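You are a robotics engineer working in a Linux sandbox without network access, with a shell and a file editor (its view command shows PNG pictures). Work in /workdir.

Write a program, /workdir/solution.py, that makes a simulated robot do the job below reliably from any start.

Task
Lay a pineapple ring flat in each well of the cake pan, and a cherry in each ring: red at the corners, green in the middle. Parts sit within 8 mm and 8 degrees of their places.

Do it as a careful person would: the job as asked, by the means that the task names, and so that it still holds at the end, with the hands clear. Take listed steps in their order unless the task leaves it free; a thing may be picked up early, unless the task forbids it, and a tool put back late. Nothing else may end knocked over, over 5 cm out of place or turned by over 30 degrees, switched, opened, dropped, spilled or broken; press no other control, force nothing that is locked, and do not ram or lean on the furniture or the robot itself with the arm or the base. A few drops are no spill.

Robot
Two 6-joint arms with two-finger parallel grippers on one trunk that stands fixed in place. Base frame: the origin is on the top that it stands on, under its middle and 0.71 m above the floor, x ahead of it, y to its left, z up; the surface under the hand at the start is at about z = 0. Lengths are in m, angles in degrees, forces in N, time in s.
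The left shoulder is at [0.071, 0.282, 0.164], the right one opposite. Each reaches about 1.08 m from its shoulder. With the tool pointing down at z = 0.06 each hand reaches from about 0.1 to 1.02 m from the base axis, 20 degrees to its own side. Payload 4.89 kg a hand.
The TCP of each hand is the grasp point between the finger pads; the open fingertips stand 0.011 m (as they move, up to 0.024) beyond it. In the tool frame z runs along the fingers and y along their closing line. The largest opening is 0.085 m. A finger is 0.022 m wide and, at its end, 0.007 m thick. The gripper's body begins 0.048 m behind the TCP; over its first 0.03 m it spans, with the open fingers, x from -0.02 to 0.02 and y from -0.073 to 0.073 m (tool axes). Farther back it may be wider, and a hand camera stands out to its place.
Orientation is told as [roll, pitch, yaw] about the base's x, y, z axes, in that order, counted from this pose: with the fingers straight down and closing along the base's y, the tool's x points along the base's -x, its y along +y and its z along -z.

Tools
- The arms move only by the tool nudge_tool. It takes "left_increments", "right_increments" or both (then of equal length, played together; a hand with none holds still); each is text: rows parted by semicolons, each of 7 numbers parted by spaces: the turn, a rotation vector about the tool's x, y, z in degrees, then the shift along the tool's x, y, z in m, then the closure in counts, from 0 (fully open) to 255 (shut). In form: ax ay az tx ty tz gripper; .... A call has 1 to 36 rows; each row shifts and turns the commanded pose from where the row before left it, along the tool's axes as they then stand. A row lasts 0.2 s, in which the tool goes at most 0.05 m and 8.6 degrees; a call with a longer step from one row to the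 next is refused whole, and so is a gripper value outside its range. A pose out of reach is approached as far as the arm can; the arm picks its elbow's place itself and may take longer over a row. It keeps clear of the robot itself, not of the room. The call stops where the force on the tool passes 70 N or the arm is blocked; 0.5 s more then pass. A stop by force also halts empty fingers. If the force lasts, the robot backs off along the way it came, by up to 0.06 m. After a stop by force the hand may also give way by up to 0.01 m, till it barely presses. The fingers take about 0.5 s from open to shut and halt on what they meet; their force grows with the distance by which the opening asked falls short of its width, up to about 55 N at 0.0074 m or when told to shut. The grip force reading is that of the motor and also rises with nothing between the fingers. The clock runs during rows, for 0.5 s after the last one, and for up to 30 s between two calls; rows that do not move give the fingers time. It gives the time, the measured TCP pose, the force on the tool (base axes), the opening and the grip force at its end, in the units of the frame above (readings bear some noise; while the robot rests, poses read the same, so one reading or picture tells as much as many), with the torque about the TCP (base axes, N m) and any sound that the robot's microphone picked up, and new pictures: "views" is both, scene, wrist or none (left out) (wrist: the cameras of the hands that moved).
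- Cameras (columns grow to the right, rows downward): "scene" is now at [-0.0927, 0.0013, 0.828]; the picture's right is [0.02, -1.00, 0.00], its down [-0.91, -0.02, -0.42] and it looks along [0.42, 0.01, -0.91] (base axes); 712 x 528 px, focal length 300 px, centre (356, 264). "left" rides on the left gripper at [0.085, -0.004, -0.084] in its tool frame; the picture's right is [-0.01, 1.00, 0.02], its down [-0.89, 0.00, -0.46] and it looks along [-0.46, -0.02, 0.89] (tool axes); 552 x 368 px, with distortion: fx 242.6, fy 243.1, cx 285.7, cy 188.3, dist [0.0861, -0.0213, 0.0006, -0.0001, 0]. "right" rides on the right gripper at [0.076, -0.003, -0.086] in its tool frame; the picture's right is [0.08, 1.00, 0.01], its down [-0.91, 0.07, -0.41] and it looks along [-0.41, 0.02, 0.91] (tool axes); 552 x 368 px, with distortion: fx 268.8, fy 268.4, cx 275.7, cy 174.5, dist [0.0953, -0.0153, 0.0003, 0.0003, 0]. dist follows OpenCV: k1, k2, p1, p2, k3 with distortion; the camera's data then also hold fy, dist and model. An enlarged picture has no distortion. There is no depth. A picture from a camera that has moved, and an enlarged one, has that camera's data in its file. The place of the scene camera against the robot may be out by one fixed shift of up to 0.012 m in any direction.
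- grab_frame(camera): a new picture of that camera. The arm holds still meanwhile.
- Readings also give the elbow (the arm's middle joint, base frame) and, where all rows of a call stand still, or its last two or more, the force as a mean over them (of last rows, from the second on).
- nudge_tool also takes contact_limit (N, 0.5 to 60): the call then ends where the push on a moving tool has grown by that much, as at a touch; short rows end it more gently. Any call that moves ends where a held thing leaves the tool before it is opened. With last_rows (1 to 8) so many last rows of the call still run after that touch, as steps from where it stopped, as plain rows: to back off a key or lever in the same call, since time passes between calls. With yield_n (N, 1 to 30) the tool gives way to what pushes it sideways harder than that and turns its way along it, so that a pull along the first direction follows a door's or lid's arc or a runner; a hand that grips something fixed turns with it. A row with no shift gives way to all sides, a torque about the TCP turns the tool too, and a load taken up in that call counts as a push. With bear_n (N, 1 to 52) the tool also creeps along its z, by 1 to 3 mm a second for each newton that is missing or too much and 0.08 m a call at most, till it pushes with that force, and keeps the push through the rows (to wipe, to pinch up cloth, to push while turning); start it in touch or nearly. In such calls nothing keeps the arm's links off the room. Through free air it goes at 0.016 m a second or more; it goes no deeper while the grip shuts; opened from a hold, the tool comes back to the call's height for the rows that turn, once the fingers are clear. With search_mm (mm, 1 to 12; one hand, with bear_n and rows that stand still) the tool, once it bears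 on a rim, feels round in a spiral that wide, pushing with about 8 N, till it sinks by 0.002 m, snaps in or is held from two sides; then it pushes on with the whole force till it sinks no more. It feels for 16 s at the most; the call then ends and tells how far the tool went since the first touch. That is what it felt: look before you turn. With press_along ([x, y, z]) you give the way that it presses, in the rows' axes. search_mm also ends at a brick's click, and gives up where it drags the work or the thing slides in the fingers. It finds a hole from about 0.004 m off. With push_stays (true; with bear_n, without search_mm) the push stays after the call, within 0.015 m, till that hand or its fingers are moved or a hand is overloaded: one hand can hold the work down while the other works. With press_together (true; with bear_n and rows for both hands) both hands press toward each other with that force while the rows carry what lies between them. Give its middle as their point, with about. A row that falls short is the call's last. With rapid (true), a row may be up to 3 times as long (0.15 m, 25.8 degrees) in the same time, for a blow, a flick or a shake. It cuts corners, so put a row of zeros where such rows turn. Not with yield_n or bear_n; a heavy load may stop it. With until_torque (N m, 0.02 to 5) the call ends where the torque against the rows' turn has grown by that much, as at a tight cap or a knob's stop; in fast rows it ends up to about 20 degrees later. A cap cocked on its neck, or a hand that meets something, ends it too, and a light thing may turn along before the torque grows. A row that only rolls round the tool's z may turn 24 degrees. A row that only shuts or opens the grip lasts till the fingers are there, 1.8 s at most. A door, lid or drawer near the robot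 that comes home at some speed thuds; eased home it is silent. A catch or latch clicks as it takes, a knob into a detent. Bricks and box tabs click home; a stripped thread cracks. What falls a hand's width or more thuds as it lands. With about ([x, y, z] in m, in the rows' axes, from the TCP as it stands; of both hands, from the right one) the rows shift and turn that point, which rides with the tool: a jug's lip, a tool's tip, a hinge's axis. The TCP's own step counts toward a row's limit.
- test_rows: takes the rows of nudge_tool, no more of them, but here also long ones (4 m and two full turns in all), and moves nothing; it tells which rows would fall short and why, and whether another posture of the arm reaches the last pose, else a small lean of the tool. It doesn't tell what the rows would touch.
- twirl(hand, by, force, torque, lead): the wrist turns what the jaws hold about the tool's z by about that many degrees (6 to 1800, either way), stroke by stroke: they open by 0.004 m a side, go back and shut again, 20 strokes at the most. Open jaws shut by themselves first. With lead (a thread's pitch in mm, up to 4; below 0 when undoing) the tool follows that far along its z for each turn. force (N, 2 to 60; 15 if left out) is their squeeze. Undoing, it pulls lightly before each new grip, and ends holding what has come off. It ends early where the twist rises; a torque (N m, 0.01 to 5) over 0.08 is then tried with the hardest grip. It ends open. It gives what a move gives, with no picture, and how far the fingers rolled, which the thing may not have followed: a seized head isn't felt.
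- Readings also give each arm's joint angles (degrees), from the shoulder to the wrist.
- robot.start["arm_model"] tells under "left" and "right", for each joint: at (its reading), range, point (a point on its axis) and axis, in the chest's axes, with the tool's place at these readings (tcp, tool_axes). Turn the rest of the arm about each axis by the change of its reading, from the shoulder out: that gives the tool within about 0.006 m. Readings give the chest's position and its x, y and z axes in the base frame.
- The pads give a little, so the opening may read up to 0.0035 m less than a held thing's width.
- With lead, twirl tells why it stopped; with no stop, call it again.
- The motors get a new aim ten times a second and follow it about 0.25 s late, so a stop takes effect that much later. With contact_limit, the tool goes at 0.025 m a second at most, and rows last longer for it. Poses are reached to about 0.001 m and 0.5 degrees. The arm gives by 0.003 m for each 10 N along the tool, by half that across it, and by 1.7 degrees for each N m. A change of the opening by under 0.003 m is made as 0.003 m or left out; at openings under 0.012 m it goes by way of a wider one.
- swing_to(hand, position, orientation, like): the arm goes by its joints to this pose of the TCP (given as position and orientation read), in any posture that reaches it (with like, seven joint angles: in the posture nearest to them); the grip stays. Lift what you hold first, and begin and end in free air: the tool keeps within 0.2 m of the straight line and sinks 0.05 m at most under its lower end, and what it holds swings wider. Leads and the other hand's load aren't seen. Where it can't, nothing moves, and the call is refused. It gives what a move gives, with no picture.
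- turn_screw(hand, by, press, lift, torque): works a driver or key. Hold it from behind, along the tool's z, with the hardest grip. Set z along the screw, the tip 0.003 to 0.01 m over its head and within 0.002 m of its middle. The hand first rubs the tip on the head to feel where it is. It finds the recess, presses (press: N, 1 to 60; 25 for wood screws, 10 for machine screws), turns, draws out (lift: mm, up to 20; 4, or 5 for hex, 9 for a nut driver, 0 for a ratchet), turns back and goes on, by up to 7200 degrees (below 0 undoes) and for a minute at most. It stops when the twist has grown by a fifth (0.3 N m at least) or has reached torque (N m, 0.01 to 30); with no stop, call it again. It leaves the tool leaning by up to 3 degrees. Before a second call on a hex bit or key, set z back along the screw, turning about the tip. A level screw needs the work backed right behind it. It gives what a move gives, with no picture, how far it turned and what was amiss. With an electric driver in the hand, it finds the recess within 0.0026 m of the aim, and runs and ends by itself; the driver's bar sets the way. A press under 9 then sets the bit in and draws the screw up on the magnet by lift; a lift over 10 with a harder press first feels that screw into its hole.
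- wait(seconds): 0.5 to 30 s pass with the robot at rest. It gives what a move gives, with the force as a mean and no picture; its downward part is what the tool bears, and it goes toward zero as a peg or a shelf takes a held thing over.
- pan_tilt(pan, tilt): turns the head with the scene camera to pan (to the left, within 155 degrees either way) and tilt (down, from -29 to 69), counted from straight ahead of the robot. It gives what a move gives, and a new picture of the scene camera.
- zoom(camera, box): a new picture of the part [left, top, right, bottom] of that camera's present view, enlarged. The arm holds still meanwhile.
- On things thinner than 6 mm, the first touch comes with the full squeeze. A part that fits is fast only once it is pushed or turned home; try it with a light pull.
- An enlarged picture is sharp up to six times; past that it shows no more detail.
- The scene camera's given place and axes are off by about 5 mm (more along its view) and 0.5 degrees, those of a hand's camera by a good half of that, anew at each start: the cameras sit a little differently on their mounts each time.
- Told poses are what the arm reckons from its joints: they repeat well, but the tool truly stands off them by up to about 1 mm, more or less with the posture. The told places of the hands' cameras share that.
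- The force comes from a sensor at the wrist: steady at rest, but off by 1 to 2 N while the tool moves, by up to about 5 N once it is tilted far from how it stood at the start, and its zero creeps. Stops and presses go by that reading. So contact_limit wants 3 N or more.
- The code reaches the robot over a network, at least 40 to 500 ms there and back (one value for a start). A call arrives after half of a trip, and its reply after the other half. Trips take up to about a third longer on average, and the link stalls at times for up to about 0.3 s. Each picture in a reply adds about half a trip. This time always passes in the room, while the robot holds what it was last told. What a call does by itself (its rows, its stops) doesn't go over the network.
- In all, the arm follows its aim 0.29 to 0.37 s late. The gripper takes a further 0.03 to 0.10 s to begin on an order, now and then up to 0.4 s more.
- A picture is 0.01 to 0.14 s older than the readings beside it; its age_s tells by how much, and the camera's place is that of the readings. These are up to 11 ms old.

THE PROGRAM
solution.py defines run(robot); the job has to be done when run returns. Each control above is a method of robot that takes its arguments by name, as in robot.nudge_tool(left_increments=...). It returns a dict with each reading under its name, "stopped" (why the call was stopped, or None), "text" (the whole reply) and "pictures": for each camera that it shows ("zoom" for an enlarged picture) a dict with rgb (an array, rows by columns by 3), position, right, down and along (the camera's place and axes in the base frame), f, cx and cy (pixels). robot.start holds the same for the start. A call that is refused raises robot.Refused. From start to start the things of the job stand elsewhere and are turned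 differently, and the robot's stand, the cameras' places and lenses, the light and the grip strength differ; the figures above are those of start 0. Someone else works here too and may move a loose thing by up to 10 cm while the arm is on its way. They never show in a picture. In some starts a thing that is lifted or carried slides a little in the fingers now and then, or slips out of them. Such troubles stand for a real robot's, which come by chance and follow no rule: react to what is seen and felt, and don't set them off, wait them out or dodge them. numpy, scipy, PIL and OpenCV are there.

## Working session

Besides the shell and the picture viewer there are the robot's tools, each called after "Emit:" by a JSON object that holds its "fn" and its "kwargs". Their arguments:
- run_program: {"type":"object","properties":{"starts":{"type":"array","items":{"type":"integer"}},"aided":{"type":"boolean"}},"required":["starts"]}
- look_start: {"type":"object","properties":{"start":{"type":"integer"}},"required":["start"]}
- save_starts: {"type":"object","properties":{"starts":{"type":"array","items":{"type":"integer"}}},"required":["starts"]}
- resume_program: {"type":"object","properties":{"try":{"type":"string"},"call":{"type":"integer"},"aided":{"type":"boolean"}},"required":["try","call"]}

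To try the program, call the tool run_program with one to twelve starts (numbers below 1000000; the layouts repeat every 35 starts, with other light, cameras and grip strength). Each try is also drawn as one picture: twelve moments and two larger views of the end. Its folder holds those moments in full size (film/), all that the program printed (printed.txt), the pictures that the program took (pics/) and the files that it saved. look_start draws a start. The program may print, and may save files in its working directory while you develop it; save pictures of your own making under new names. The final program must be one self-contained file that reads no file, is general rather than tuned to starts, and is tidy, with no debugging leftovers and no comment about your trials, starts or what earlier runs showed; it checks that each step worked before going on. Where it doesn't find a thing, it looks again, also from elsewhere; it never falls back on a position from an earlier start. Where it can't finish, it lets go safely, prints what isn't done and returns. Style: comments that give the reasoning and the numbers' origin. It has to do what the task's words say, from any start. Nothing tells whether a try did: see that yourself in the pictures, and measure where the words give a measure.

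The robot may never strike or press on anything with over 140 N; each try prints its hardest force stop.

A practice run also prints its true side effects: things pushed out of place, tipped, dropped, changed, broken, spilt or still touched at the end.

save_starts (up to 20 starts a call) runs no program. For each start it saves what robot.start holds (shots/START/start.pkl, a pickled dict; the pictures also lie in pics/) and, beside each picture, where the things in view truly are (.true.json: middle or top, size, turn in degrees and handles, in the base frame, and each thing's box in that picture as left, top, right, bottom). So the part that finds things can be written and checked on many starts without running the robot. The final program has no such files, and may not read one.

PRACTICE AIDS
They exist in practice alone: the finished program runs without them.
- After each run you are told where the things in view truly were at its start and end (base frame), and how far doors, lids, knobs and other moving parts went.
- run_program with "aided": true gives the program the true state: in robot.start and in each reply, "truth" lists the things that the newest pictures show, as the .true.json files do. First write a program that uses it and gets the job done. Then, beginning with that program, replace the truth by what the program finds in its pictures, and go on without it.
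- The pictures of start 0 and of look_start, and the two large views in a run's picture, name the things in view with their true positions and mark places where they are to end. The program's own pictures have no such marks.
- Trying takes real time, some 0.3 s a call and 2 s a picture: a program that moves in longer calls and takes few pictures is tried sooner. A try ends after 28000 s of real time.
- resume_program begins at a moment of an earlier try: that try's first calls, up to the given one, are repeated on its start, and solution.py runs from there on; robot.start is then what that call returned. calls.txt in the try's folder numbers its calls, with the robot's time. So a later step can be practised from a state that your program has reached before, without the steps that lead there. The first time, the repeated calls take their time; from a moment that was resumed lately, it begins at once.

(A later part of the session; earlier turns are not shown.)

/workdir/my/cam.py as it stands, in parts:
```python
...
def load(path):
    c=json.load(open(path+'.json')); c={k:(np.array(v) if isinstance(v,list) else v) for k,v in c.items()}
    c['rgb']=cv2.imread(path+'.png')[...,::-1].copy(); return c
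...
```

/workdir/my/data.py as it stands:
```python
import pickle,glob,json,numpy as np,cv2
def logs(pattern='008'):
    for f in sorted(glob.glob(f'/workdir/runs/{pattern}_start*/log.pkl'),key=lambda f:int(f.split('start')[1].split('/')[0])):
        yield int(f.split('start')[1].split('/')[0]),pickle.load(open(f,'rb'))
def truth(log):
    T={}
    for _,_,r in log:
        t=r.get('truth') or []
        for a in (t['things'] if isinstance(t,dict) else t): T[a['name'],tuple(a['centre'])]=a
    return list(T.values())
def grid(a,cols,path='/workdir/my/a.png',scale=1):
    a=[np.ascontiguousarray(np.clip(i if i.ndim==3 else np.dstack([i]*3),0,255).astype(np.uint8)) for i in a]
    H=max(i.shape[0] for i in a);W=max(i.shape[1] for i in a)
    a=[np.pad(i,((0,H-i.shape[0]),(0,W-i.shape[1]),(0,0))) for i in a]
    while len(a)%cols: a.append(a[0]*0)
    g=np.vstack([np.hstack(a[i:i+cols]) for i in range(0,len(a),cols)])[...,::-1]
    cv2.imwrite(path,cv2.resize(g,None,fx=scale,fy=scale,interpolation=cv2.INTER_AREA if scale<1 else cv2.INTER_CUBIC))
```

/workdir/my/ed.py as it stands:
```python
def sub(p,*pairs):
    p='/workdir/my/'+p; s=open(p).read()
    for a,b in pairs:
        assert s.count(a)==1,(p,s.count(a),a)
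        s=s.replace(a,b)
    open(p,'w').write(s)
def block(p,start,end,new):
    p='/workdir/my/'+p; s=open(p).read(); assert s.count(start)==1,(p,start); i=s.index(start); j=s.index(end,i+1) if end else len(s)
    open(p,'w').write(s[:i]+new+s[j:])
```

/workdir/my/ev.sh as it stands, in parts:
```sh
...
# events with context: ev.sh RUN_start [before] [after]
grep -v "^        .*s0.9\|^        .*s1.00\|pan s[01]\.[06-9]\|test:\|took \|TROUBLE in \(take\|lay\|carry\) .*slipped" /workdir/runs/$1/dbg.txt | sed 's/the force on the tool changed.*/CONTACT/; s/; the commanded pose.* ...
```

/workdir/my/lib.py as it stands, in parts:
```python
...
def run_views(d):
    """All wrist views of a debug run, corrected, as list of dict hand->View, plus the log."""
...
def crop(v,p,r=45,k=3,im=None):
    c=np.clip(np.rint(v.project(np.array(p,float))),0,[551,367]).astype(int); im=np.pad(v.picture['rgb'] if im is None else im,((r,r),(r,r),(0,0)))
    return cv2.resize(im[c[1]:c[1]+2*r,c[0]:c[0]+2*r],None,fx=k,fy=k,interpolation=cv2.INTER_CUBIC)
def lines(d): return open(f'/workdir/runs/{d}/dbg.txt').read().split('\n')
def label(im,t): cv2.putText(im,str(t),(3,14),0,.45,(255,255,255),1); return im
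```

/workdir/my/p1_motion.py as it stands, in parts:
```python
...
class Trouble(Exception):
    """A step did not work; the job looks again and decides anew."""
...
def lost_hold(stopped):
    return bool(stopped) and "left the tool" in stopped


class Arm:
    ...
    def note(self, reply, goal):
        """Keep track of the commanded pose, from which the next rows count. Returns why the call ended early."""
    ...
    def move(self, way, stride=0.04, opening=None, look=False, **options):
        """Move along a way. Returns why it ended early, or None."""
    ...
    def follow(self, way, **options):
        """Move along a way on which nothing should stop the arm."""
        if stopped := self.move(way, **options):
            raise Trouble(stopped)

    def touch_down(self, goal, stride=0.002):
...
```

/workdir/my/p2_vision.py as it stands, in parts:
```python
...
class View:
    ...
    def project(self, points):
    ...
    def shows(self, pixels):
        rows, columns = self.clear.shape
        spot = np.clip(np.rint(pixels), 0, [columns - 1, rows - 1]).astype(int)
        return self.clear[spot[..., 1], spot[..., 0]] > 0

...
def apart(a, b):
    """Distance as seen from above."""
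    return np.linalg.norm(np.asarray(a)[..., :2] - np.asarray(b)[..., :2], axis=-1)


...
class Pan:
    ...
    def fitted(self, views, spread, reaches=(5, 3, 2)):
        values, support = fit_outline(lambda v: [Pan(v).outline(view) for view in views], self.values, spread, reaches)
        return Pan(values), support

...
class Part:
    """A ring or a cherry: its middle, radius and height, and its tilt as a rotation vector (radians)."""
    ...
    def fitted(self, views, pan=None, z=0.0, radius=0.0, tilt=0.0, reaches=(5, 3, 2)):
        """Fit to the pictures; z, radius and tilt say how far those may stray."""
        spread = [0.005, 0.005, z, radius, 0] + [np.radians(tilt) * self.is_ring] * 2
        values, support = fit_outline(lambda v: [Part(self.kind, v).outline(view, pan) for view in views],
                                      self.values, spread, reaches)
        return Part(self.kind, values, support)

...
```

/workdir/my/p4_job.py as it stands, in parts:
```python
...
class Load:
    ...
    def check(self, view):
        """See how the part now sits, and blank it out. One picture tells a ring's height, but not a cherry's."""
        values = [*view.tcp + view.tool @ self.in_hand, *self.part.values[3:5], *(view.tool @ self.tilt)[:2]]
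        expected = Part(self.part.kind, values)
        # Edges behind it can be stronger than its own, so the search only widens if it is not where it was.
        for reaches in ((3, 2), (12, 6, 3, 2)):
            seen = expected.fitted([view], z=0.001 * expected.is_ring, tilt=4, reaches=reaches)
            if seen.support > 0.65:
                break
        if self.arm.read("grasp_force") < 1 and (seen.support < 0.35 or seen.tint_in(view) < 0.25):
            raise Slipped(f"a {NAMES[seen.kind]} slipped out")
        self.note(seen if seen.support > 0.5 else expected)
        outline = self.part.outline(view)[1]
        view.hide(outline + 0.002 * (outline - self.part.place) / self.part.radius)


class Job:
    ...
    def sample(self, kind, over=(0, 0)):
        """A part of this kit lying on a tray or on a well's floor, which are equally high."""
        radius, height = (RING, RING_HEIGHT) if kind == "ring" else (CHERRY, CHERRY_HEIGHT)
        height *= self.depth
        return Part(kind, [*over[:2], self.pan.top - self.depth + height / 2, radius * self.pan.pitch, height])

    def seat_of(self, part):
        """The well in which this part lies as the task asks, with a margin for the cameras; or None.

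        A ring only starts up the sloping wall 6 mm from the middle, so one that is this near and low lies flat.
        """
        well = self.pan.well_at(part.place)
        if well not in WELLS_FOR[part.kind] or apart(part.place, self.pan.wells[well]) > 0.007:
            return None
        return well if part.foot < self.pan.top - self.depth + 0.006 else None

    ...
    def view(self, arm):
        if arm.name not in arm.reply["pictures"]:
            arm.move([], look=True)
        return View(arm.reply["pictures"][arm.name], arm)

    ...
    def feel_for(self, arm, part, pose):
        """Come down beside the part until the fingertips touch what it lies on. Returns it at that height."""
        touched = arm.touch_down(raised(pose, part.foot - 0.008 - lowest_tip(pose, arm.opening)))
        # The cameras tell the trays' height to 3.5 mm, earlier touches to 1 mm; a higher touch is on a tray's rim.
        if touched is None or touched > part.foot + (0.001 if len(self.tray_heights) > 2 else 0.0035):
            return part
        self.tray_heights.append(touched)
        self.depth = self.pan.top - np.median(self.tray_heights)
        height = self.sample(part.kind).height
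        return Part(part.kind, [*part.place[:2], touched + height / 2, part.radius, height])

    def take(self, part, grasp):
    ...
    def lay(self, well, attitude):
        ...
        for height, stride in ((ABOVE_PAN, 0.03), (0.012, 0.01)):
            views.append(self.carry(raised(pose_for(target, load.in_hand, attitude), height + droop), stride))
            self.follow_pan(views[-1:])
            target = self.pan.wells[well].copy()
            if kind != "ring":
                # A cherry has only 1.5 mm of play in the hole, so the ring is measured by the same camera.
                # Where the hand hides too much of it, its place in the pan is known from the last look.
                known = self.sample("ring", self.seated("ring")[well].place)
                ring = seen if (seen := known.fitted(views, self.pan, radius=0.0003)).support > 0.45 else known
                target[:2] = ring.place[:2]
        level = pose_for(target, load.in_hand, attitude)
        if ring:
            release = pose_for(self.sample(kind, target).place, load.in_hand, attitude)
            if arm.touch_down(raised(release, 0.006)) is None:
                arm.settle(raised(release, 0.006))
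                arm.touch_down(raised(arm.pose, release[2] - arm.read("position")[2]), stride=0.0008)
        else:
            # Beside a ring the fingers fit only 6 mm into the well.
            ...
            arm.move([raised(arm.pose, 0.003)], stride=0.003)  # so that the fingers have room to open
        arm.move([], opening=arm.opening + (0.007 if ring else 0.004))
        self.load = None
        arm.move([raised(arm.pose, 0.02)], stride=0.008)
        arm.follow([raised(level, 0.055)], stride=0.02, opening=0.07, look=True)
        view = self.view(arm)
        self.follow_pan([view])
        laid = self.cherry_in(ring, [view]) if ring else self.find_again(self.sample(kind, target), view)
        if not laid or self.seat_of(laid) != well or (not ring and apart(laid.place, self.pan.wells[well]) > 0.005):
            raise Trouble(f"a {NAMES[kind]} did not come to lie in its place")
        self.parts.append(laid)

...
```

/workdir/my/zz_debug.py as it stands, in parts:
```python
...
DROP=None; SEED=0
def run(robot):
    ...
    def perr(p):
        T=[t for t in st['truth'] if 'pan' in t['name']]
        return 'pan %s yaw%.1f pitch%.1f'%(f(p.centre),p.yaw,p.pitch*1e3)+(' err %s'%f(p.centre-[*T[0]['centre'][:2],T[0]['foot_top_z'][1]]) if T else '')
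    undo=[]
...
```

```bash
cd /workdir/my; f(){ grep -v "test:\|pan s" ../runs/023_start$1/dbg.txt | sed 's/the force on the tool changed.*/CONTACT/' | grep -A$3 "$2" | cut -c1-200; }; f 171 "PLAN ring well 4" 12;  f 171 "PLAN red well 4" 15; tail -14 ../runs/023_start171/dbg.txt | grep "seat 4"; echo; f 169 "PLAN red.*40.0\] aside" 14; echo; f 167 "PLAN red.*40.0\] aside" 15; cat > t.py <<'E'
from lib import *
import sys
a=[]
for d,pat in (('023_start169','PLAN red.*40.0\] aside'),('023_start167','PLAN red.*40.0\] aside')):
    D,get=run_views(d); L=lines(d); i=[k for k,l in enumerate(L) if re.search(pat,l)][-1]
    p=[int(re.search(r'held pic (\d+)',l)[1]) for l in L[i:i+16] if 'held pic' in l][-1]
    a+=[get(k).picture['rgb'] for k in (p,p+1)]
grid(a,2)
E
python3 t.py 2>&1 | grep -v Warn
```

```text
 300.9 PLAN ring well 4 left take [0.305, 0.295, 0.066, -30.0, 0.0] lay [-30.0, 0.0] aside 0.0 clr 10.0 tests 27
 305.7   seen pic 42 ring [304.6, 293.8, 4.9] r30.7 h13.6 tilt0.0 s0.96 err [2.6, -1.2, -3.1] ttilt 0
 308.1   seen pic 43 ring [305.1, 293.7, 4.9] r30.9 h13.6 tilt0.0 s0.89 err [3.1, -1.3, -3.1] ttilt 0
 312.0   STOP stopped in row 14 (left hand): CONTACT
 312.0   touch 2.4 F [0.4 0.3 0.8] miss [0.5, 0.1, 12.2] lean 0.0 depth 30.5
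 328.4   grip 0.0568 6.8 [-1.2  0.1  5. ] ['62.2:0.5', '61.5:0.1', '60.8:0.0', '60.1:0.3', '59.5:0.4', '58.8:0.9', '58.1:6.8']
 330.9   held pic 44 ring [307.0, 290.7, 51.6] r30.8 h13.6 tilt5.6 s0.51 err [5.0, -3.3, -5.4] ttilt 1 in hand [-4.1, -1.2, 16.0] F 6.0
 335.5   held pic 45 ring [436.6, 27.9, 57.4] r30.8 h13.6 tilt5.6 s0.00 err [5.6, -4.1, -5.6] ttilt 1 in hand [-4.1, -1.2, 16.0] F 5.7
 337.7   held pic 46 ring [439.0, 27.5, 43.3] r30.8 h13.6 tilt5.6 s0.00 err [6.0, -3.5, -5.7] ttilt 1 in hand [-4.1, -1.2, 16.0] F 6.0
 341.6   touch None F [ 0.  -0.1  0.8] miss [0.1, 0.5, 0.1] lean 0.0 depth 30.5
 347.1   seen pic 47 ring [435.2, 30.0, 4.9] r30.3 h13.6 tilt0.0 s1.00 err [3.2, -1.0, -3.1] ttilt 0
 347.1   laid ring [435.2, 30.0, 4.9] r30.3 h13.6 tilt0.0 s1.00 err [3.2, -1.0, -3.1] ttilt 0 off 4.1 seat 4
 347.1 PLAN ring well 5 left take [0.2, 0.292, 0.068, -45.0, 20.0] lay [-45.0, 20.0] aside -6.0 clr 10.0 tests 30
 391.3 PLAN red well 4 right take [0.405, -0.353, 0.082, 0.0, 0.0] lay [0.0, 0.0] aside 0.0 clr 10.0 tests 34
 396.8   seen pic 54 red [404.6, -351.6, 8.1] r10.0 h19.8 tilt0.0 s1.00 err [1.6, -0.6, -2.9] ttilt 0
 399.0   seen pic 55 red [405.1, -351.8, 8.1] r10.1 h19.8 tilt0.0 s1.00 err [2.1, -0.8, -2.9] ttilt 0
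 403.0   STOP stopped in row 14 (right hand): CONTACT
 403.0   touch 5.0 F [0.3 0.3 0.2] miss [-0.3, 0.6, 14.8] lean 0.0 depth 30.5
 410.2   settle miss [-0.3, 0.6, 0.2]
 420.5   grip 0.0195 1.1 [0.5 0.3 0.5] ['20.4:0.0', '20.1:0.0', '19.7:0.0', '19.4:1.0', '19.1:1.1']
 423.0   held pic 56 red [404.9, -351.3, 55.0] r10.0 h19.8 tilt0.0 s0.84 err [0.9, -0.3, -3.0] ttilt 0 in hand [-0.0, -0.2, 27.9] F 0.2
 427.9   held pic 57 red [437.9, 29.4, 54.1] r10.0 h19.8 tilt0.0 s0.78 err [1.9, 0.4, -2.9] ttilt 0 in hand [0.4, -0.1, 27.9] F 0.5
 430.0   held pic 58 red [435.4, 31.2, 40.7] r10.0 h19.8 tilt0.0 s0.89 err [2.4, -0.8, -3.3] ttilt 0 in hand [-0.5, -0.2, 27.9] F 0.7
 434.9   touch None F [0.  0.4 0.3] miss [0.4, 0.2, 0.1] lean 0.0 depth 30.5
 434.9   settle miss [0.4, 0.2, 0.1]
 437.7   STOP stopped in row 10 (right hand): CONTACT
 437.7   touch 13.7 F [0.3 0.5 0.5] miss [0.5, 0.1, 2.2] lean 0.0 depth 30.5
 443.4   laid red [434.4, 31.2, 8.1] r10.5 h19.8 tilt0.0 s0.00 err [2.4, -0.8, -2.9] ttilt 0 off 4.7 seat 4
 443.4 PLAN red well 5 right take [0.331, -0.381, 0.083, -30.0, 0.0] lay [-30.0, 0.0] aside 0.0 clr 10.0 tests 37
        ring [433.1, 30.2, 9.1] r29.5 h12.1 tilt0.0 s0.93 err [1.1, -0.8, 1.1] ttilt 0 seat 4 
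        red [433.1, 30.2, 10.2] r10.5 h17.7 tilt0.0 s0.00 err [1.1, -1.8, -0.8] ttilt 0 seat 4

 454.3 PLAN red well 4 right take [0.331, -0.241, 0.079, 120.0, 40.0] lay [75.0, 40.0] aside -11.5 clr 10.0 tests 44
 461.7   seen pic 66 red [335.2, -248.6, 0.6] r9.6 h19.1 tilt0.0 s1.00 err [0.2, 0.4, -2.4] ttilt 0
 463.9   seen pic 67 red [335.0, -248.8, 0.6] r9.7 h19.1 tilt0.0 s1.00 err [0.0, 0.2, -2.4] ttilt 0
 468.1   STOP stopped in row 17 (right hand): CONTACT
 468.1   touch -5.4 F [-0.6  1.3 -0.6] miss [0.2, -0.1, 11.5] lean 40.0 depth 29.4
 470.5   settle miss [0.1, -0.3, -0.2]
 490.5   grip 0.0167 1.3 [-1.   1.  -1.8] ['19.4:0.0', '19.1:0.1', '18.7:0.1', '18.4:0.0', '18.1:0.0', '17.7:0.0', '17.4:0.1', '17.1:0.1', '16.7:0.1', '16.4:1.3']
 492.9   held pic 68 red [335.2, -249.0, 50.3] r9.5 h16.9 tilt0.0 s1.00 err [0.2, -0.0, -0.7] ttilt 0 in hand [-11.2, -0.0, 28.1] F 1.2
 497.2   held pic 69 red [177.0, 24.7, 43.4] r9.5 h16.9 tilt0.0 s0.75 err [-0.0, 0.7, -0.6] ttilt 0 in hand [-11.6, -0.1, 27.8] F 1.2
 499.2   held pic 70 red [177.1, 25.5, 33.0] r9.5 h16.9 tilt0.0 s0.00 err [0.1, 0.5, 0.0] ttilt 0 in hand [-11.6, -0.1, 27.8] F 1.4
 504.0   touch None F [-0.2  1.1 -1. ] miss [0.6, 0.4, 0.8] lean 40.0 depth 26.0
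 508.9   settle miss [-0.4, -0.5, -0.4]
 511.9   touch None F [-0.1  1.2 -0.6] miss [0.1, 0.3, 0.0] lean 40.0 depth 26.0
 517.4   laid red [172.3, 26.1, 3.0] r9.9 h16.9 tilt0.0 s0.00 err [0.3, 0.1, -0.0] ttilt 0 off 5.2 seat 4
 517.4 PLAN red well 0 right take [0.223, -0.252, 0.076, 75.0, 10.0] lay [75.0, 10.0] aside -6.8 clr 10.0 tests 47

 540.9 PLAN red well 0 right take [0.277, -0.278, 0.079, 30.0, 40.0] lay [90.0, 40.0] aside -11.5 clr 10.0 tests 48
 562.5   seen pic 80 red [267.0, -282.3, 3.9] r10.3 h18.7 tilt0.0 s1.00 err [0.0, -0.3, -1.1] ttilt 0
 564.4   seen pic 81 red [267.0, -282.8, 3.9] r10.3 h18.7 tilt0.0 s1.00 err [-0.0, -0.8, -1.1] ttilt 0
 568.8   STOP stopped in row 18 (right hand): CONTACT
 568.8   touch -5.4 F [-0.6 -1.2  1.7] miss [-0.7, -0.2, 8.0] lean 40.0 depth 28.8
 575.9   settle miss [-0.4, -0.2, 0.3]
 590.7   grip 0.0192 1.9 [-1.2 -1.   0.6] ['21.1:0.0', '20.7:0.1', '20.4:0.1', '20.1:0.0', '19.7:0.0', '19.4:0.0', '19.1:0.1', '18.7:1.9']
 593.0   held pic 82 red [266.8, -282.5, 51.2] r10.3 h18.7 tilt0.0 s1.00 err [-0.2, -0.5, -0.8] ttilt 0 in hand [-11.6, 0.4, 28.0] F 1.8
 596.6   held pic 83 red [308.1, -95.4, 48.3] r10.3 h18.7 tilt0.0 s0.68 err [0.1, -0.4, -0.7] ttilt 0 in hand [-11.4, -0.1, 28.2] F 1.7
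 598.3   held pic 84 red [313.1, -98.7, 35.0] r10.3 h18.7 tilt0.0 s0.55 err [4.1, -0.7, -1.0] ttilt 0 in hand [-11.4, -4.1, 28.3] F 2.4
 603.2   touch None F [-0.5 -1.2  1.2] miss [0.4, 0.1, -0.4] lean 40.0 depth 28.8
 607.6   settle miss [0.3, -0.0, 0.4]
 610.5   STOP stopped in row 12 (right hand): CONTACT
 610.5   touch 7.7 F [-0.6 -1.5  2.2] miss [-0.6, 0.3, 1.0] lean 40.0 depth 28.8
 615.6   laid red [308.4, -98.0, 4.0] r10.9 h18.7 tilt0.0 s0.00 err [4.4, -1.0, -1.0] ttilt 0 off 2.0 seat 0
 621.2 PLAN green well 2 left take [0.196, -0.345, 0.078, -15.0, 40.0] lay [-90.0, 40.0] aside -11.5 clr 10.0 tests 68
  for d,pat in (('023_start169','PLAN red.*40.0\] aside'),('023_start167','PLAN red.*40.0\] aside')):
  for d,pat in (('023_start169','PLAN red.*40.0\] aside'),('023_start167','PLAN red.*40.0\] aside')):
```

View /workdir/my/a.png

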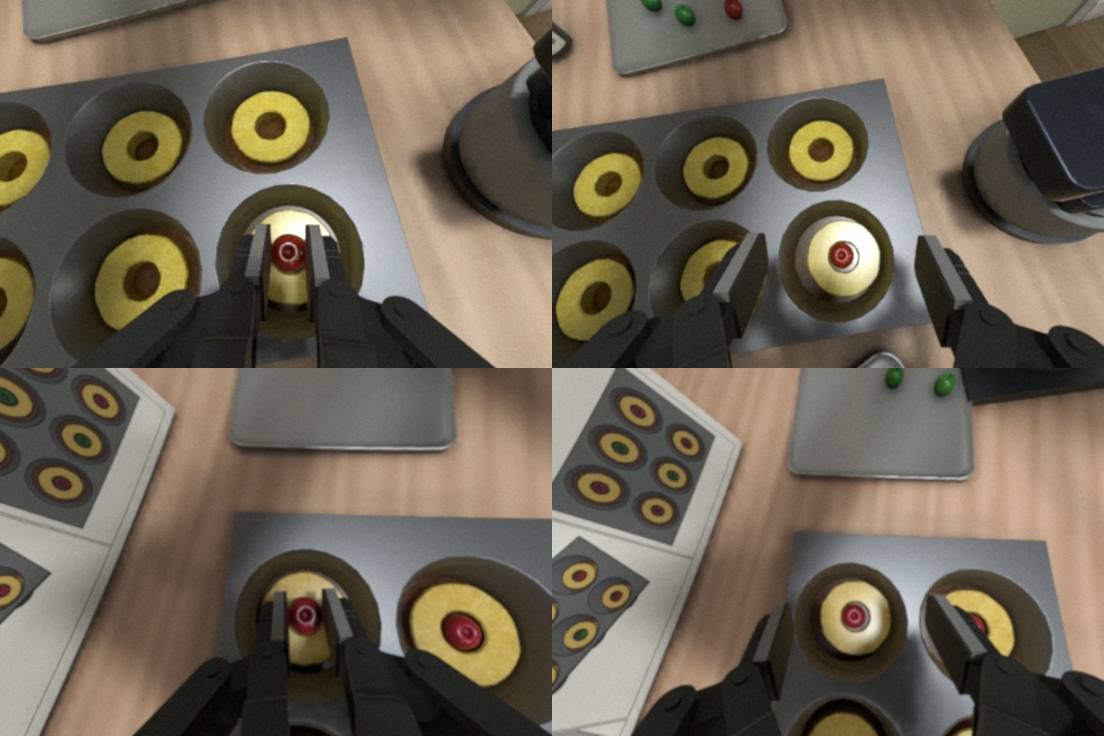

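```bash
cd /workdir/my; cat > e.py <<'E'
from ed import *
sub('p4_job.py',
("""        # The cameras tell the trays' height to 3.5 mm, earlier touches to 1 mm; a higher touch is on a tray's rim.
        if touched is None or touched > part.foot + (0.001 if len(self.tray_heights) > 2 else 0.0035):
            return part
        self.tray_heights.append(touched)
        self.depth = self.pan.top - np.median(self.tray_heights)
        height = self.sample(part.kind).height
        return Part(part.kind, [*part.place[:2], touched + height / 2, part.radius, height])
""","""        if touched is None or touched > part.place[2]:
            return part
        # Touches agree within 0.6 mm, except those on a tray's rim, which are higher.
        self.tray_heights.append(touched)
        self.depth = self.pan.top - np.percentile(self.tray_heights, 30)
        foot, height = min(touched, self.pan.top - self.depth + 0.0006), self.sample(part.kind).height
        return Part(part.kind, [*part.place[:2], foot + height / 2, part.radius, height])
"""),
("""        self.note(seen if seen.support > 0.5 else expected)
""","""        between_pads = abs((seen.place - view.tcp) @ view.tool[:, 1]) < 0.0015
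        self.note(seen if seen.support > 0.55 and between_pads else expected)
"""),
("""                ring = seen if (seen := known.fitted(views, self.pan, radius=0.0003)).support > 0.45 else known
""","""                seen = known.fitted(views, self.pan, radius=0.0003, reaches=(3, 2))
                ring = seen if seen.support > 0.55 and apart(seen.place, known.place) < 0.0025 else known
"""),
("apart(part.place, self.pan.wells[well]) > 0.007:","apart(part.place, self.pan.wells[well]) > 0.0055:"),
("""        if not laid or self.seat_of(laid) != well or (not ring and apart(laid.place, self.pan.wells[well]) > 0.005):""","""        if not laid or self.seat_of(laid) != well:"""),
)
sub('p1_motion.py',
("""        if stopped := self.move(way, **options):
            raise Trouble(stopped)
""","""        stopped = self.move(way, **options)
        if lost_hold(stopped):  # as is told when both fingertips part from what they touched
            stopped = self.move(way, **options)
        if stopped:
            raise Trouble(stopped)
"""))
E
python3 e.py; f(){ grep -v "test:\|pan s" ../runs/023_start$1/dbg.txt | sed 's/the force on the tool changed.*/CONTACT/' | grep -B$3 -A$4 "$2" | cut -c1-180; }; f 3 "left the tool" 3 5; echo; f 142 "left the tool" 6 8; grep -l "left the tool" ../runs/*/dbg.txt | tr '\n' ' '
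```

```text
 211.7   seen pic 28 ring [254.1, 241.9, 0.4] r28.7 h11.0 tilt0.0 s0.92 err [1.1, -0.1, -0.6] ttilt 0
 215.9   STOP stopped in row 15 (left hand): CONTACT
 215.9   touch -5.1 F [-0.1 -0.4  0.8] miss [-0.3, 0.3, 8.0] lean 10.0 depth 24.6
 229.5   STOP stopped in row 4 (left hand): the held thing left the tool; the commanded pose is now the measured one
 230.9   grip 0.0569 4.0 [-0.1  0.1  0.4] ['58.1:0.1', '57.5:0.0', '56.8:0.1', '56.1:1.3', '55.5:4.0']
 233.6   held pic 29 ring [253.6, 241.1, 47.3] r28.8 h11.0 tilt0.7 s0.83 err [0.6, -0.9, -0.7] ttilt 1 in hand [-3.7, 0.0, 15.8] F 3.6
 236.2   STOP stopped in row 5 (left hand): the held thing left the tool; the commanded pose is now the measured one
 236.2   held pic 30 ring [255.4, 130.8, 46.7] r28.8 h11.0 tilt1.7 s0.71 err [0.4, -0.2, 0.7] ttilt 1 in hand [-3.1, 0.1, 16.2] F 2.4
 240.3   held pic 31 ring [259.5, -60.5, 43.9] r28.8 h11.0 tilt2.6 s0.69 err [0.5, -0.5, 0.9] ttilt 1 in hand [-2.7, -0.1, 16.2] F 2.1
 242.6   held pic 32 ring [258.4, -61.6, 31.2] r28.8 h11.0 tilt0.6 s0.68 err [0.4, -0.6, 0.2] ttilt 1 in hand [-3.0, -0.3, 16.6] F 3.0
 246.3   touch None F [-0.4  0.   0. ] miss [-0.1, 0.7, -0.7] lean 10.0 depth 24.7
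 252.3   seen pic 33 ring [258.7, -61.2, 0.4] r28.8 h11.0 tilt0.0 s0.98 err [-0.3, -1.2, 0.4] ttilt 0

 509.6   seen pic 63 red [271.8, -383.2, 10.0] r8.7 h17.1 tilt0.0 s1.00 err [0.8, -0.2, -0.0] ttilt 0
 512.0   seen pic 64 red [271.8, -383.4, 10.0] r8.7 h17.1 tilt0.0 s1.00 err [0.8, -0.4, -0.0] ttilt 0
 516.4   STOP stopped in row 17 (right hand): CONTACT
 516.4   touch 2.2 F [-0.4  0.5  2.2] miss [-0.2, -0.2, 8.8] lean 10.0 depth 26.3
 519.0   settle miss [-0.2, 0.0, -0.3]
 549.1   grip 0.0128 9.6 [0.8 0.4 3.3] ['17.4:0.1', '17.1:0.1', '16.7:0.0', '16.4:0.0', '16.1:0.0', '15.7:0.0', '15.4:0.2', '15.1:0.4', '14.7:0.1', '14.4:0.5', '14.1:0.3', '13.7:0.
 550.6   STOP stopped in row 4 (right hand): the held thing left the tool; the commanded pose is now the measured one
 550.6 TROUBLE in check pic 65 a red cherry slipped out
 550.6 PLAN red well 1 right take [0.271, -0.383, 0.091, 15.0, 10.0] lay [90.0, 10.0] aside -6.8 clr 10.0 tests 40
 553.6   seen pic 66 red [271.0, -386.4, 10.0] r8.6 h17.1 tilt0.0 s1.00 err [1.0, -0.4, -0.0] ttilt 0
 556.0   seen pic 67 red [271.1, -386.4, 10.0] r8.7 h17.1 tilt0.0 s1.00 err [1.1, -0.4, -0.0] ttilt 0
 560.5   STOP stopped in row 17 (right hand): CONTACT
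 560.5   touch 2.9 F [0.9 0.6 1.7] miss [-0.0, -0.3, 9.5] lean 10.0 depth 26.3
 562.9   settle miss [-0.3, 0.3, -0.2]
 580.0   grip 0.0152 1.8 [0.3 0.4 0. ] ['17.4:0.0', '17.1:0.0', '16.7:0.0', '16.4:0.1', '16.1:0.0', '15.7:0.1', '15.4:0.1', '15.1:1.8']
../runs/011_start0/dbg.txt ../runs/016_start3/dbg.txt ../runs/018_start1/dbg.txt ../runs/018_start10/dbg.txt ../runs/018_start4/dbg.txt ../runs/018_start5/dbg.txt ../runs/018_start6/dbg.txt ../runs/018_start8/dbg.txt ../runs/023_start142/dbg.txt ../runs/023_start169/dbg.txt ../runs/023_start3/dbg.txt 
```

```bash
cd /workdir/my; cat > gr.py <<'E'
"""Cherry grips: how far under the seen width the pads bore, by lean."""
import glob,re,sys,numpy as np,collections
R=collections.defaultdict(list)
for f in sorted(sum([glob.glob(f'/workdir/runs/{r}_*/dbg.txt') for r in sys.argv[1:]],[])):
    for l in open(f):
        m=re.search(r'PLAN (\w+) well \d (\w).* lay \[([-\d.]+), ([-\d.]+)\] aside (\S+)',l)
        if m: kind,lean,aside=m[1],float(m[4]),round(float(m[5]))
        m=re.search(r'seen pic .* r([\d.]+) ',l)
        if m: r=float(m[1])
        m=re.search(r'  grip (\S+) (\S+)',l)
        if m and kind!='ring': R[lean,aside].append((round(2*r-1e3*float(m[1]),1),float(m[2])))
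for k in sorted(R): print(k,' '.join('%.1f%s'%(a,'!%.0f'%b if b>3.5 else '') for a,b in sorted(R[k])))
E
python3 gr.py 022 023; grep -B3 -A8 "left the tool" ../runs/016_start3/dbg.txt | cut -c1-170 | head -50
```

```text
(0.0, 0) 0.7 0.7 0.8 0.8 0.9 1.0 1.0 1.1 1.1 1.1 1.2 1.2 1.2 1.2 1.2 1.3 1.3 1.3 1.3 1.3 1.3 1.4 1.4 1.4 1.5 1.5 1.5 1.6 1.6 1.6 1.6 1.7 1.7 1.7 1.7 1.7 1.7 1.8 1.8 1.8 1.8 1.9 1.9 1.9 1.9 2.0 2.0 2.0 2.0 2.0 2.0 2.0 2.0 2.0 2.1 2.2 2.2 2.2 2.2 2.3 2.4 2.5 3.4
(10.0, -7) 0.2 0.7 0.8 0.9 1.0 1.0 1.2 1.3 1.3 1.4 1.5 1.5 1.5 1.6 1.6 1.6 1.7 1.8 1.8 1.9 2.0 2.2 2.2 2.2 2.2 2.4!6 2.5 2.5 2.6 2.6 2.6 2.6 2.6 2.9 3.3 4.6!10
(20.0, -10) 0.2 0.3 0.7 0.9 0.9 1.0 1.1 1.1 1.1 1.3 1.4 1.5 1.7 1.7 1.7 1.8 1.8 1.9 2.1 2.8
(30.0, -11) 2.0 2.0
(30.0, -10) 1.2 2.1 2.1 2.2 2.3
(40.0, -12) 1.4 2.6 2.7 2.8 3.4 3.4 3.7
(50.0, -12) 1.8 2.7
 156.5   grip 0.058 4.8 [0.3 0.3 0.9] ['58.1:0.7', '57.5:0.0', '56.8:4.8']
 159.3   held pic 21 ring [103.9, 171.8, 60.6] r28.9 h11.2 tilt0.7 s0.81 err [0.9, -0.2, 0.6] ttilt 0 col 1.00 in hand [-3.5, 0.3, 17.7] F 3.9
 159.3   took ring [103.8, 171.9, 1.0] r28.9 h11.2 tilt0.0 s0.97 err [0.8, -0.1, -59.0] ttilt 0 in hand [-3.2, 0.0, 17.8]
 163.5   STOP stopped in row 13 (left hand): the held thing left the tool; the commanded pose is now the measured one
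 163.5 TROUBLE in see_load pic 22 a pineapple ring slipped out
 163.5 TROUBLE in lay pic 22 a pineapple ring slipped out
 193.8      moved 3.4 pan [245.2, -15.1, 19.9] yaw18.5 pitch94.1 err [2.2, 0.9, -0.1]
 193.8 stock depth 24.0 pan [245.2, -15.1, 19.9] yaw18.5 pitch94.1 err [2.2, 0.9, -0.1] [0.592, 0.637, 0.469] 
        ring [169.6, -90.2, 1.8] r28.7 h11.2 tilt0.0 s1.00 err [1.6, 0.8, 1.8] ttilt 0 seat 0 
        ring [292.5, 16.4, 24.0] r28.9 h11.2 tilt0.0 s0.99 err [-0.5, 2.4, -1.0] ttilt 0 seat None 
        ring [218.9, 321.5, 3.8] r28.8 h11.2 tilt0.0 s0.84 err [2.9, -0.5, 2.8] ttilt 0 seat None 
        ring [255.6, 241.6, 4.6] r28.9 h11.2 tilt0.0 s0.65 err [2.6, -0.4, 3.6] ttilt 0 seat None 
--
 446.5   seen pic 59 ring [217.2, 323.0, 4.1] r28.5 h10.7 tilt0.0 s0.98 err [1.2, 1.0, 3.1] ttilt 0
 449.2   seen pic 60 ring [217.2, 323.0, 4.1] r28.3 h10.7 tilt0.0 s0.94 err [1.2, 1.0, 3.1] ttilt 0
 461.9   grip 0.0572 4.1 [ 1.  -0.7  0.4] ['58.1:0.1', '57.5:0.3', '56.8:0.0', '56.1:4.1']
 463.5   STOP stopped in row 4 (left hand): the held thing left the tool; the commanded pose is now the measured one
 463.5 TROUBLE in see_load pic 61 a pineapple ring slipped out
 463.5 TROUBLE in take pic 61 a pineapple ring slipped out
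 492.3      moved 2.2 pan [245.4, -15.7, 19.9] yaw18.6 pitch94.1 err [2.4, 0.3, -0.1]
 492.3 stock depth 24.0 pan [245.4, -15.7, 19.9] yaw18.6 pitch94.1 err [2.4, 0.3, -0.1] [0.592, 0.637, 0.469] 
        ring [348.8, -30.4, 2.7] r28.6 h10.7 tilt0.0 s0.88 err [0.8, 0.6, 2.7] ttilt 0 seat 4 
        ring [319.9, 59.2, 3.2] r28.6 h10.7 tilt0.0 s0.72 err [1.9, 0.2, 3.2] ttilt 0 seat 5 
        ring [258.9, -60.4, 3.5] r28.4 h10.7 tilt0.0 s0.91 err [0.9, 0.6, 3.5] ttilt 0 seat 2 
        ring [169.9, -90.6, 2.4] r28.8 h10.7 tilt0.0 s1.00 err [1.9, 0.4, 2.4] ttilt 0 seat 0 
--
 492.3 PLAN ring well 3 left take [0.22, 0.322, 0.082, -45.0, 20.0] lay [-45.0, 20.0] zmax 0.37 tests 37
 510.9   seen pic 67 ring [218.1, 323.6, 3.7] r28.5 h10.7 tilt0.0 s0.98 err [1.1, 0.6, 2.7] ttilt 0
 513.6   seen pic 68 ring [217.8, 324.0, 3.7] r28.4 h10.7 tilt0.0 s0.96 err [0.8, 1.0, 2.7] ttilt 0
 526.6   STOP stopped in row 4 (left hand): the held thing left the tool; the commanded pose is now the measured one
 530.5   grip 0.0563 4.3 [ 1.1 -0.7  0.7] ['58.5:0.0', '57.8:0.1', '57.1:1.4', '56.5:1.7', '55.8:4.3']
 533.4   held pic 69 ring [218.4, 322.8, 65.4] r28.9 h10.7 tilt2.1 s0.88 err [1.4, -0.2, 1.4] ttilt 1 col 1.00 in hand [-5.1, 0.0, 13.6] F 3.7
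 533.4   took ring [218.4, 323.2, 1.1] r28.9 h10.7 tilt0.0 s0.96 err [1.4, 0.2, -62.9] ttilt 1 in hand [-5.1, 0.0, 17.0]
 538.3   held pic 70 ring [231.5, 29.1, 62.6] r28.9 h10.7 tilt1.7 s0.85 err [0.5, 0.1, 2.6] ttilt 1 col 1.00 in hand [-3.8, 0.4, 12.6] F 3.7
 538.3      moved 1.8 pan [243.7, -16.0, 19.9] yaw18.7 pitch94.1 err [0.7, -0.0, -0.1]
 540.8   held pic 71 ring [228.8, 29.2, 35.9] r28.9 h10.7 tilt0.4 s0.94 err [-0.2, 0.2, 2.9] ttilt 1 col 1.00 in hand [-3.0, -0.1, 11.9] F 3.8
 540.8      moved 0.4 pan [243.6, -16.2, 19.9] yaw18.6 pitch94.1 err [0.6, -0.2, -0.1]
 550.1      moved 0.3 pan [243.9, -16.1, 19.9] yaw18.6 pitch94.1 err [0.9, -0.1, -0.1]
```

```bash
cd /workdir/my; cat > sl.py <<'E'
"""True slides of held parts between pictures."""
import glob,re,pickle,sys,numpy as np
from scipy.spatial.transform import Rotation as Ro
for f in sorted(sum([glob.glob(f'/workdir/runs/{r}_*/dbg.txt') for r in sys.argv[1:]],[])):
    D=pickle.load(open(f[:-3]+'pkl','rb')); out=[]; H=[]
    def flush():
        if len(H)>1:
            d=H[-1][0]-H[0][0]; dy=(H[-1][2]-H[0][2]+180)%360-180
            if np.linalg.norm(d)>2 or H[-1][1]>2 or abs(dy)>3: out.append('%s d%s tilt%s dyaw%.0f'%(kind,np.round(d,1).tolist(),[h[1] for h in H],dy))
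        H.clear()
    for l in open(f):
        if 'PLAN' in l or 'cpu' in l: flush()
        m=re.search(r'held pic (\d+) (\w+) \[(.*?)\]',l)
        if m:
            r=D['log'][int(m[1])]; h=list(r['pictures'])[0]; kind=m[2]; p=np.array(eval(m[3]))/1e3
            t=min([t for t in r['truth'] if kind in t['name']],key=lambda t:np.linalg.norm(p-t['centre']))
            H.append((Ro.from_euler('xyz',r[h+'_orientation'],degrees=True).inv().apply(np.subtract(t['centre'],r[h+'_position']))*1e3,t['tilt'],t['yaw']-r[h+'_orientation'][2]))
    print(f.split('/')[-2],'; '.join(out))
E
python3 sl.py 019 022 023
```

```text
019_start141 
019_start144 
019_start145 
019_start146 
019_start148 
019_start150 ring d[0.5, 0.5, -0.2] tilt[4, 4, 4] dyaw0; ring d[0.4, -0.6, 0.3] tilt[4, 3, 3] dyaw0
019_start151 
019_start152 ring d[0.6, -0.0, -3.4] tilt[0, 3, 3] dyaw1
019_start153 
019_start154 
019_start155 
019_start156 
022_start144 
022_start146 
022_start153 
022_start157 
022_start158 
022_start160 
022_start161 
022_start162 
022_start163 ring d[-0.3, -0.2, 0.1] tilt[3, 3, 3] dyaw0
022_start164 
023_start142 
023_start165 
023_start166 ring d[-0.2, -0.1, -0.1] tilt[3, 3, 3] dyaw0
023_start167 
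023_start168 
023_start169 ring d[-0.1, -0.2, 0.1] tilt[3, 3, 3] dyaw0
023_start170 
023_start171 
023_start172 
023_start173 
023_start174 
023_start3 ring d[-0.6, -0.4, 0.3] tilt[4, 4, 4] dyaw0; ring d[-0.3, -0.1, -1.7] tilt[1, 1, 1, 1] dyaw-5
```

```bash
cd /workdir/my; cat > t.py <<'E'
from lib import *
a=[]; cases=[]
for d in ('018_start1','018_start4','018_start5','018_start6','018_start8','018_start10'):
    D,get=run_views(d); seen={}
    for i,r in enumerate(D['log']):
        for t in r.get('truth') or []:
            if t['name']=='pineapple ring' and t['tilt']>3 and t['foot_top_z'][0]<0.03:
                hs=[h for h in r['pictures'] if h!='scene']
                if min(np.linalg.norm(np.subtract(t['centre'],r[h+'_position'])) for h in hs)>0.07:
                    key=[k for k in seen if np.linalg.norm(np.subtract(k,t['centre']))<0.004]
                    seen.setdefault(key[0] if key else tuple(t['centre']),[]).append((i,t))
    for k,v in seen.items():
        print(d,k,v[0][1]['tilt'],len(v),[i for i,_ in v][:12])
        best=None
        for i,t in v[:12]:
            for h in D['log'][i]['pictures']:
                w=get(i,h); dist=np.linalg.norm(w.position-k)
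                if w.shows(w.project(np.array(k))) and (best is None or dist<best[0]): best=(dist,w)
        if best: a.append(label(crop(best[1],k,70,2),f"{d[4:]} t{v[0][1]['tilt']}"))
grid(a,5)
E
python3 t.py; grep -c "DROP" ../runs/018_*/dbg.txt
```

```text
018_start4 (0.33, 0.027, 0.006) 180 108 [44, 45, 46, 47, 48, 49, 50, 51, 52, 53, 54, 55]
018_start4 (0.271, 0.231, 0.009) 9 10 [100, 101, 102, 103, 104, 105, 106, 107, 108, 109]
018_start4 (0.233, 0.029, 0.006) 180 49 [114, 115, 116, 117, 118, 119, 120, 121, 122, 123, 124, 125]
018_start4 (0.327, 0.032, 0.006) 180 11 [152, 153, 154, 155, 156, 157, 158, 159, 160, 161, 162]
018_start4 (0.227, 0.024, 0.006) 180 40 [163, 164, 165, 166, 167, 168, 169, 170, 171, 172, 173, 174]
018_start4 (0.324, 0.035, 0.006) 180 40 [163, 164, 165, 166, 167, 168, 169, 170, 171, 172, 173, 174]
018_start5 (0.367, 0.148, 0.015) 52 20 [91, 92, 93, 94, 95, 96, 97, 98, 99, 100, 101, 102]
018_start6 (0.285, 0.058, 0.019) 28 19 [18, 19, 20, 21, 22, 23, 24, 25, 26, 27, 28, 29]
018_start6 (0.293, 0.058, 0.027) 24 10 [37, 38, 39, 40, 41, 42, 43, 44, 45, 46]
018_start6 (0.289, 0.051, 0.027) 23 68 [50, 51, 52, 53, 54, 55, 56, 57, 58, 59, 60, 61]
018_start6 (0.365, 0.082, 0.018) 37 9 [83, 84, 85, 86, 87, 88, 89, 90, 91]
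018_start6 (0.269, 0.042, 0.037) 21 9 [96, 97, 98, 99, 100, 101, 102, 103, 104]
018_start6 (0.285, 0.051, 0.026) 23 52 [107, 108, 109, 110, 111, 112, 113, 114, 115, 116, 117, 118]
018_start6 (0.257, 0.069, 0.025) 29 63 [107, 108, 109, 110, 111, 112, 113, 114, 115, 116, 117, 118]
018_start6 (0.223, 0.047, 0.038) 12 20 [124, 125, 126, 127, 128, 129, 130, 131, 132, 133, 134, 136]
018_start6 (0.259, 0.074, 0.023) 25 12 [161, 174, 175, 176, 177, 178, 179, 180, 181, 182, 183, 184]
018_start6 (0.295, 0.048, 0.032) 36 11 [174, 175, 176, 177, 178, 179, 180, 181, 182, 183, 184]
018_start10 (0.352, -0.045, 0.025) 49 12 [18, 19, 20, 21, 22, 23, 24, 25, 26, 27, 28, 29]
018_start10 (0.33, 0.163, 0.01) 14 10 [34, 35, 36, 37, 38, 39, 40, 41, 42, 43]
018_start10 (0.242, 0.045, 0.028) 69 117 [79, 80, 81, 82, 83, 84, 85, 86, 87, 88, 89, 90]
018_start10 (0.232, 0.174, 0.012) 8 18 [146, 147, 148, 149, 150, 151, 152, 153, 154, 157, 158, 159]
018_start10 (0.205, 0.023, 0.024) 134 27 [170, 171, 172, 173, 174, 175, 176, 177, 178, 179, 180, 181]
../runs/018_start1/dbg.txt:7
../runs/018_start10/dbg.txt:6
../runs/018_start4/dbg.txt:7
../runs/018_start5/dbg.txt:4
../runs/018_start6/dbg.txt:7
../runs/018_start8/dbg.txt:7
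```

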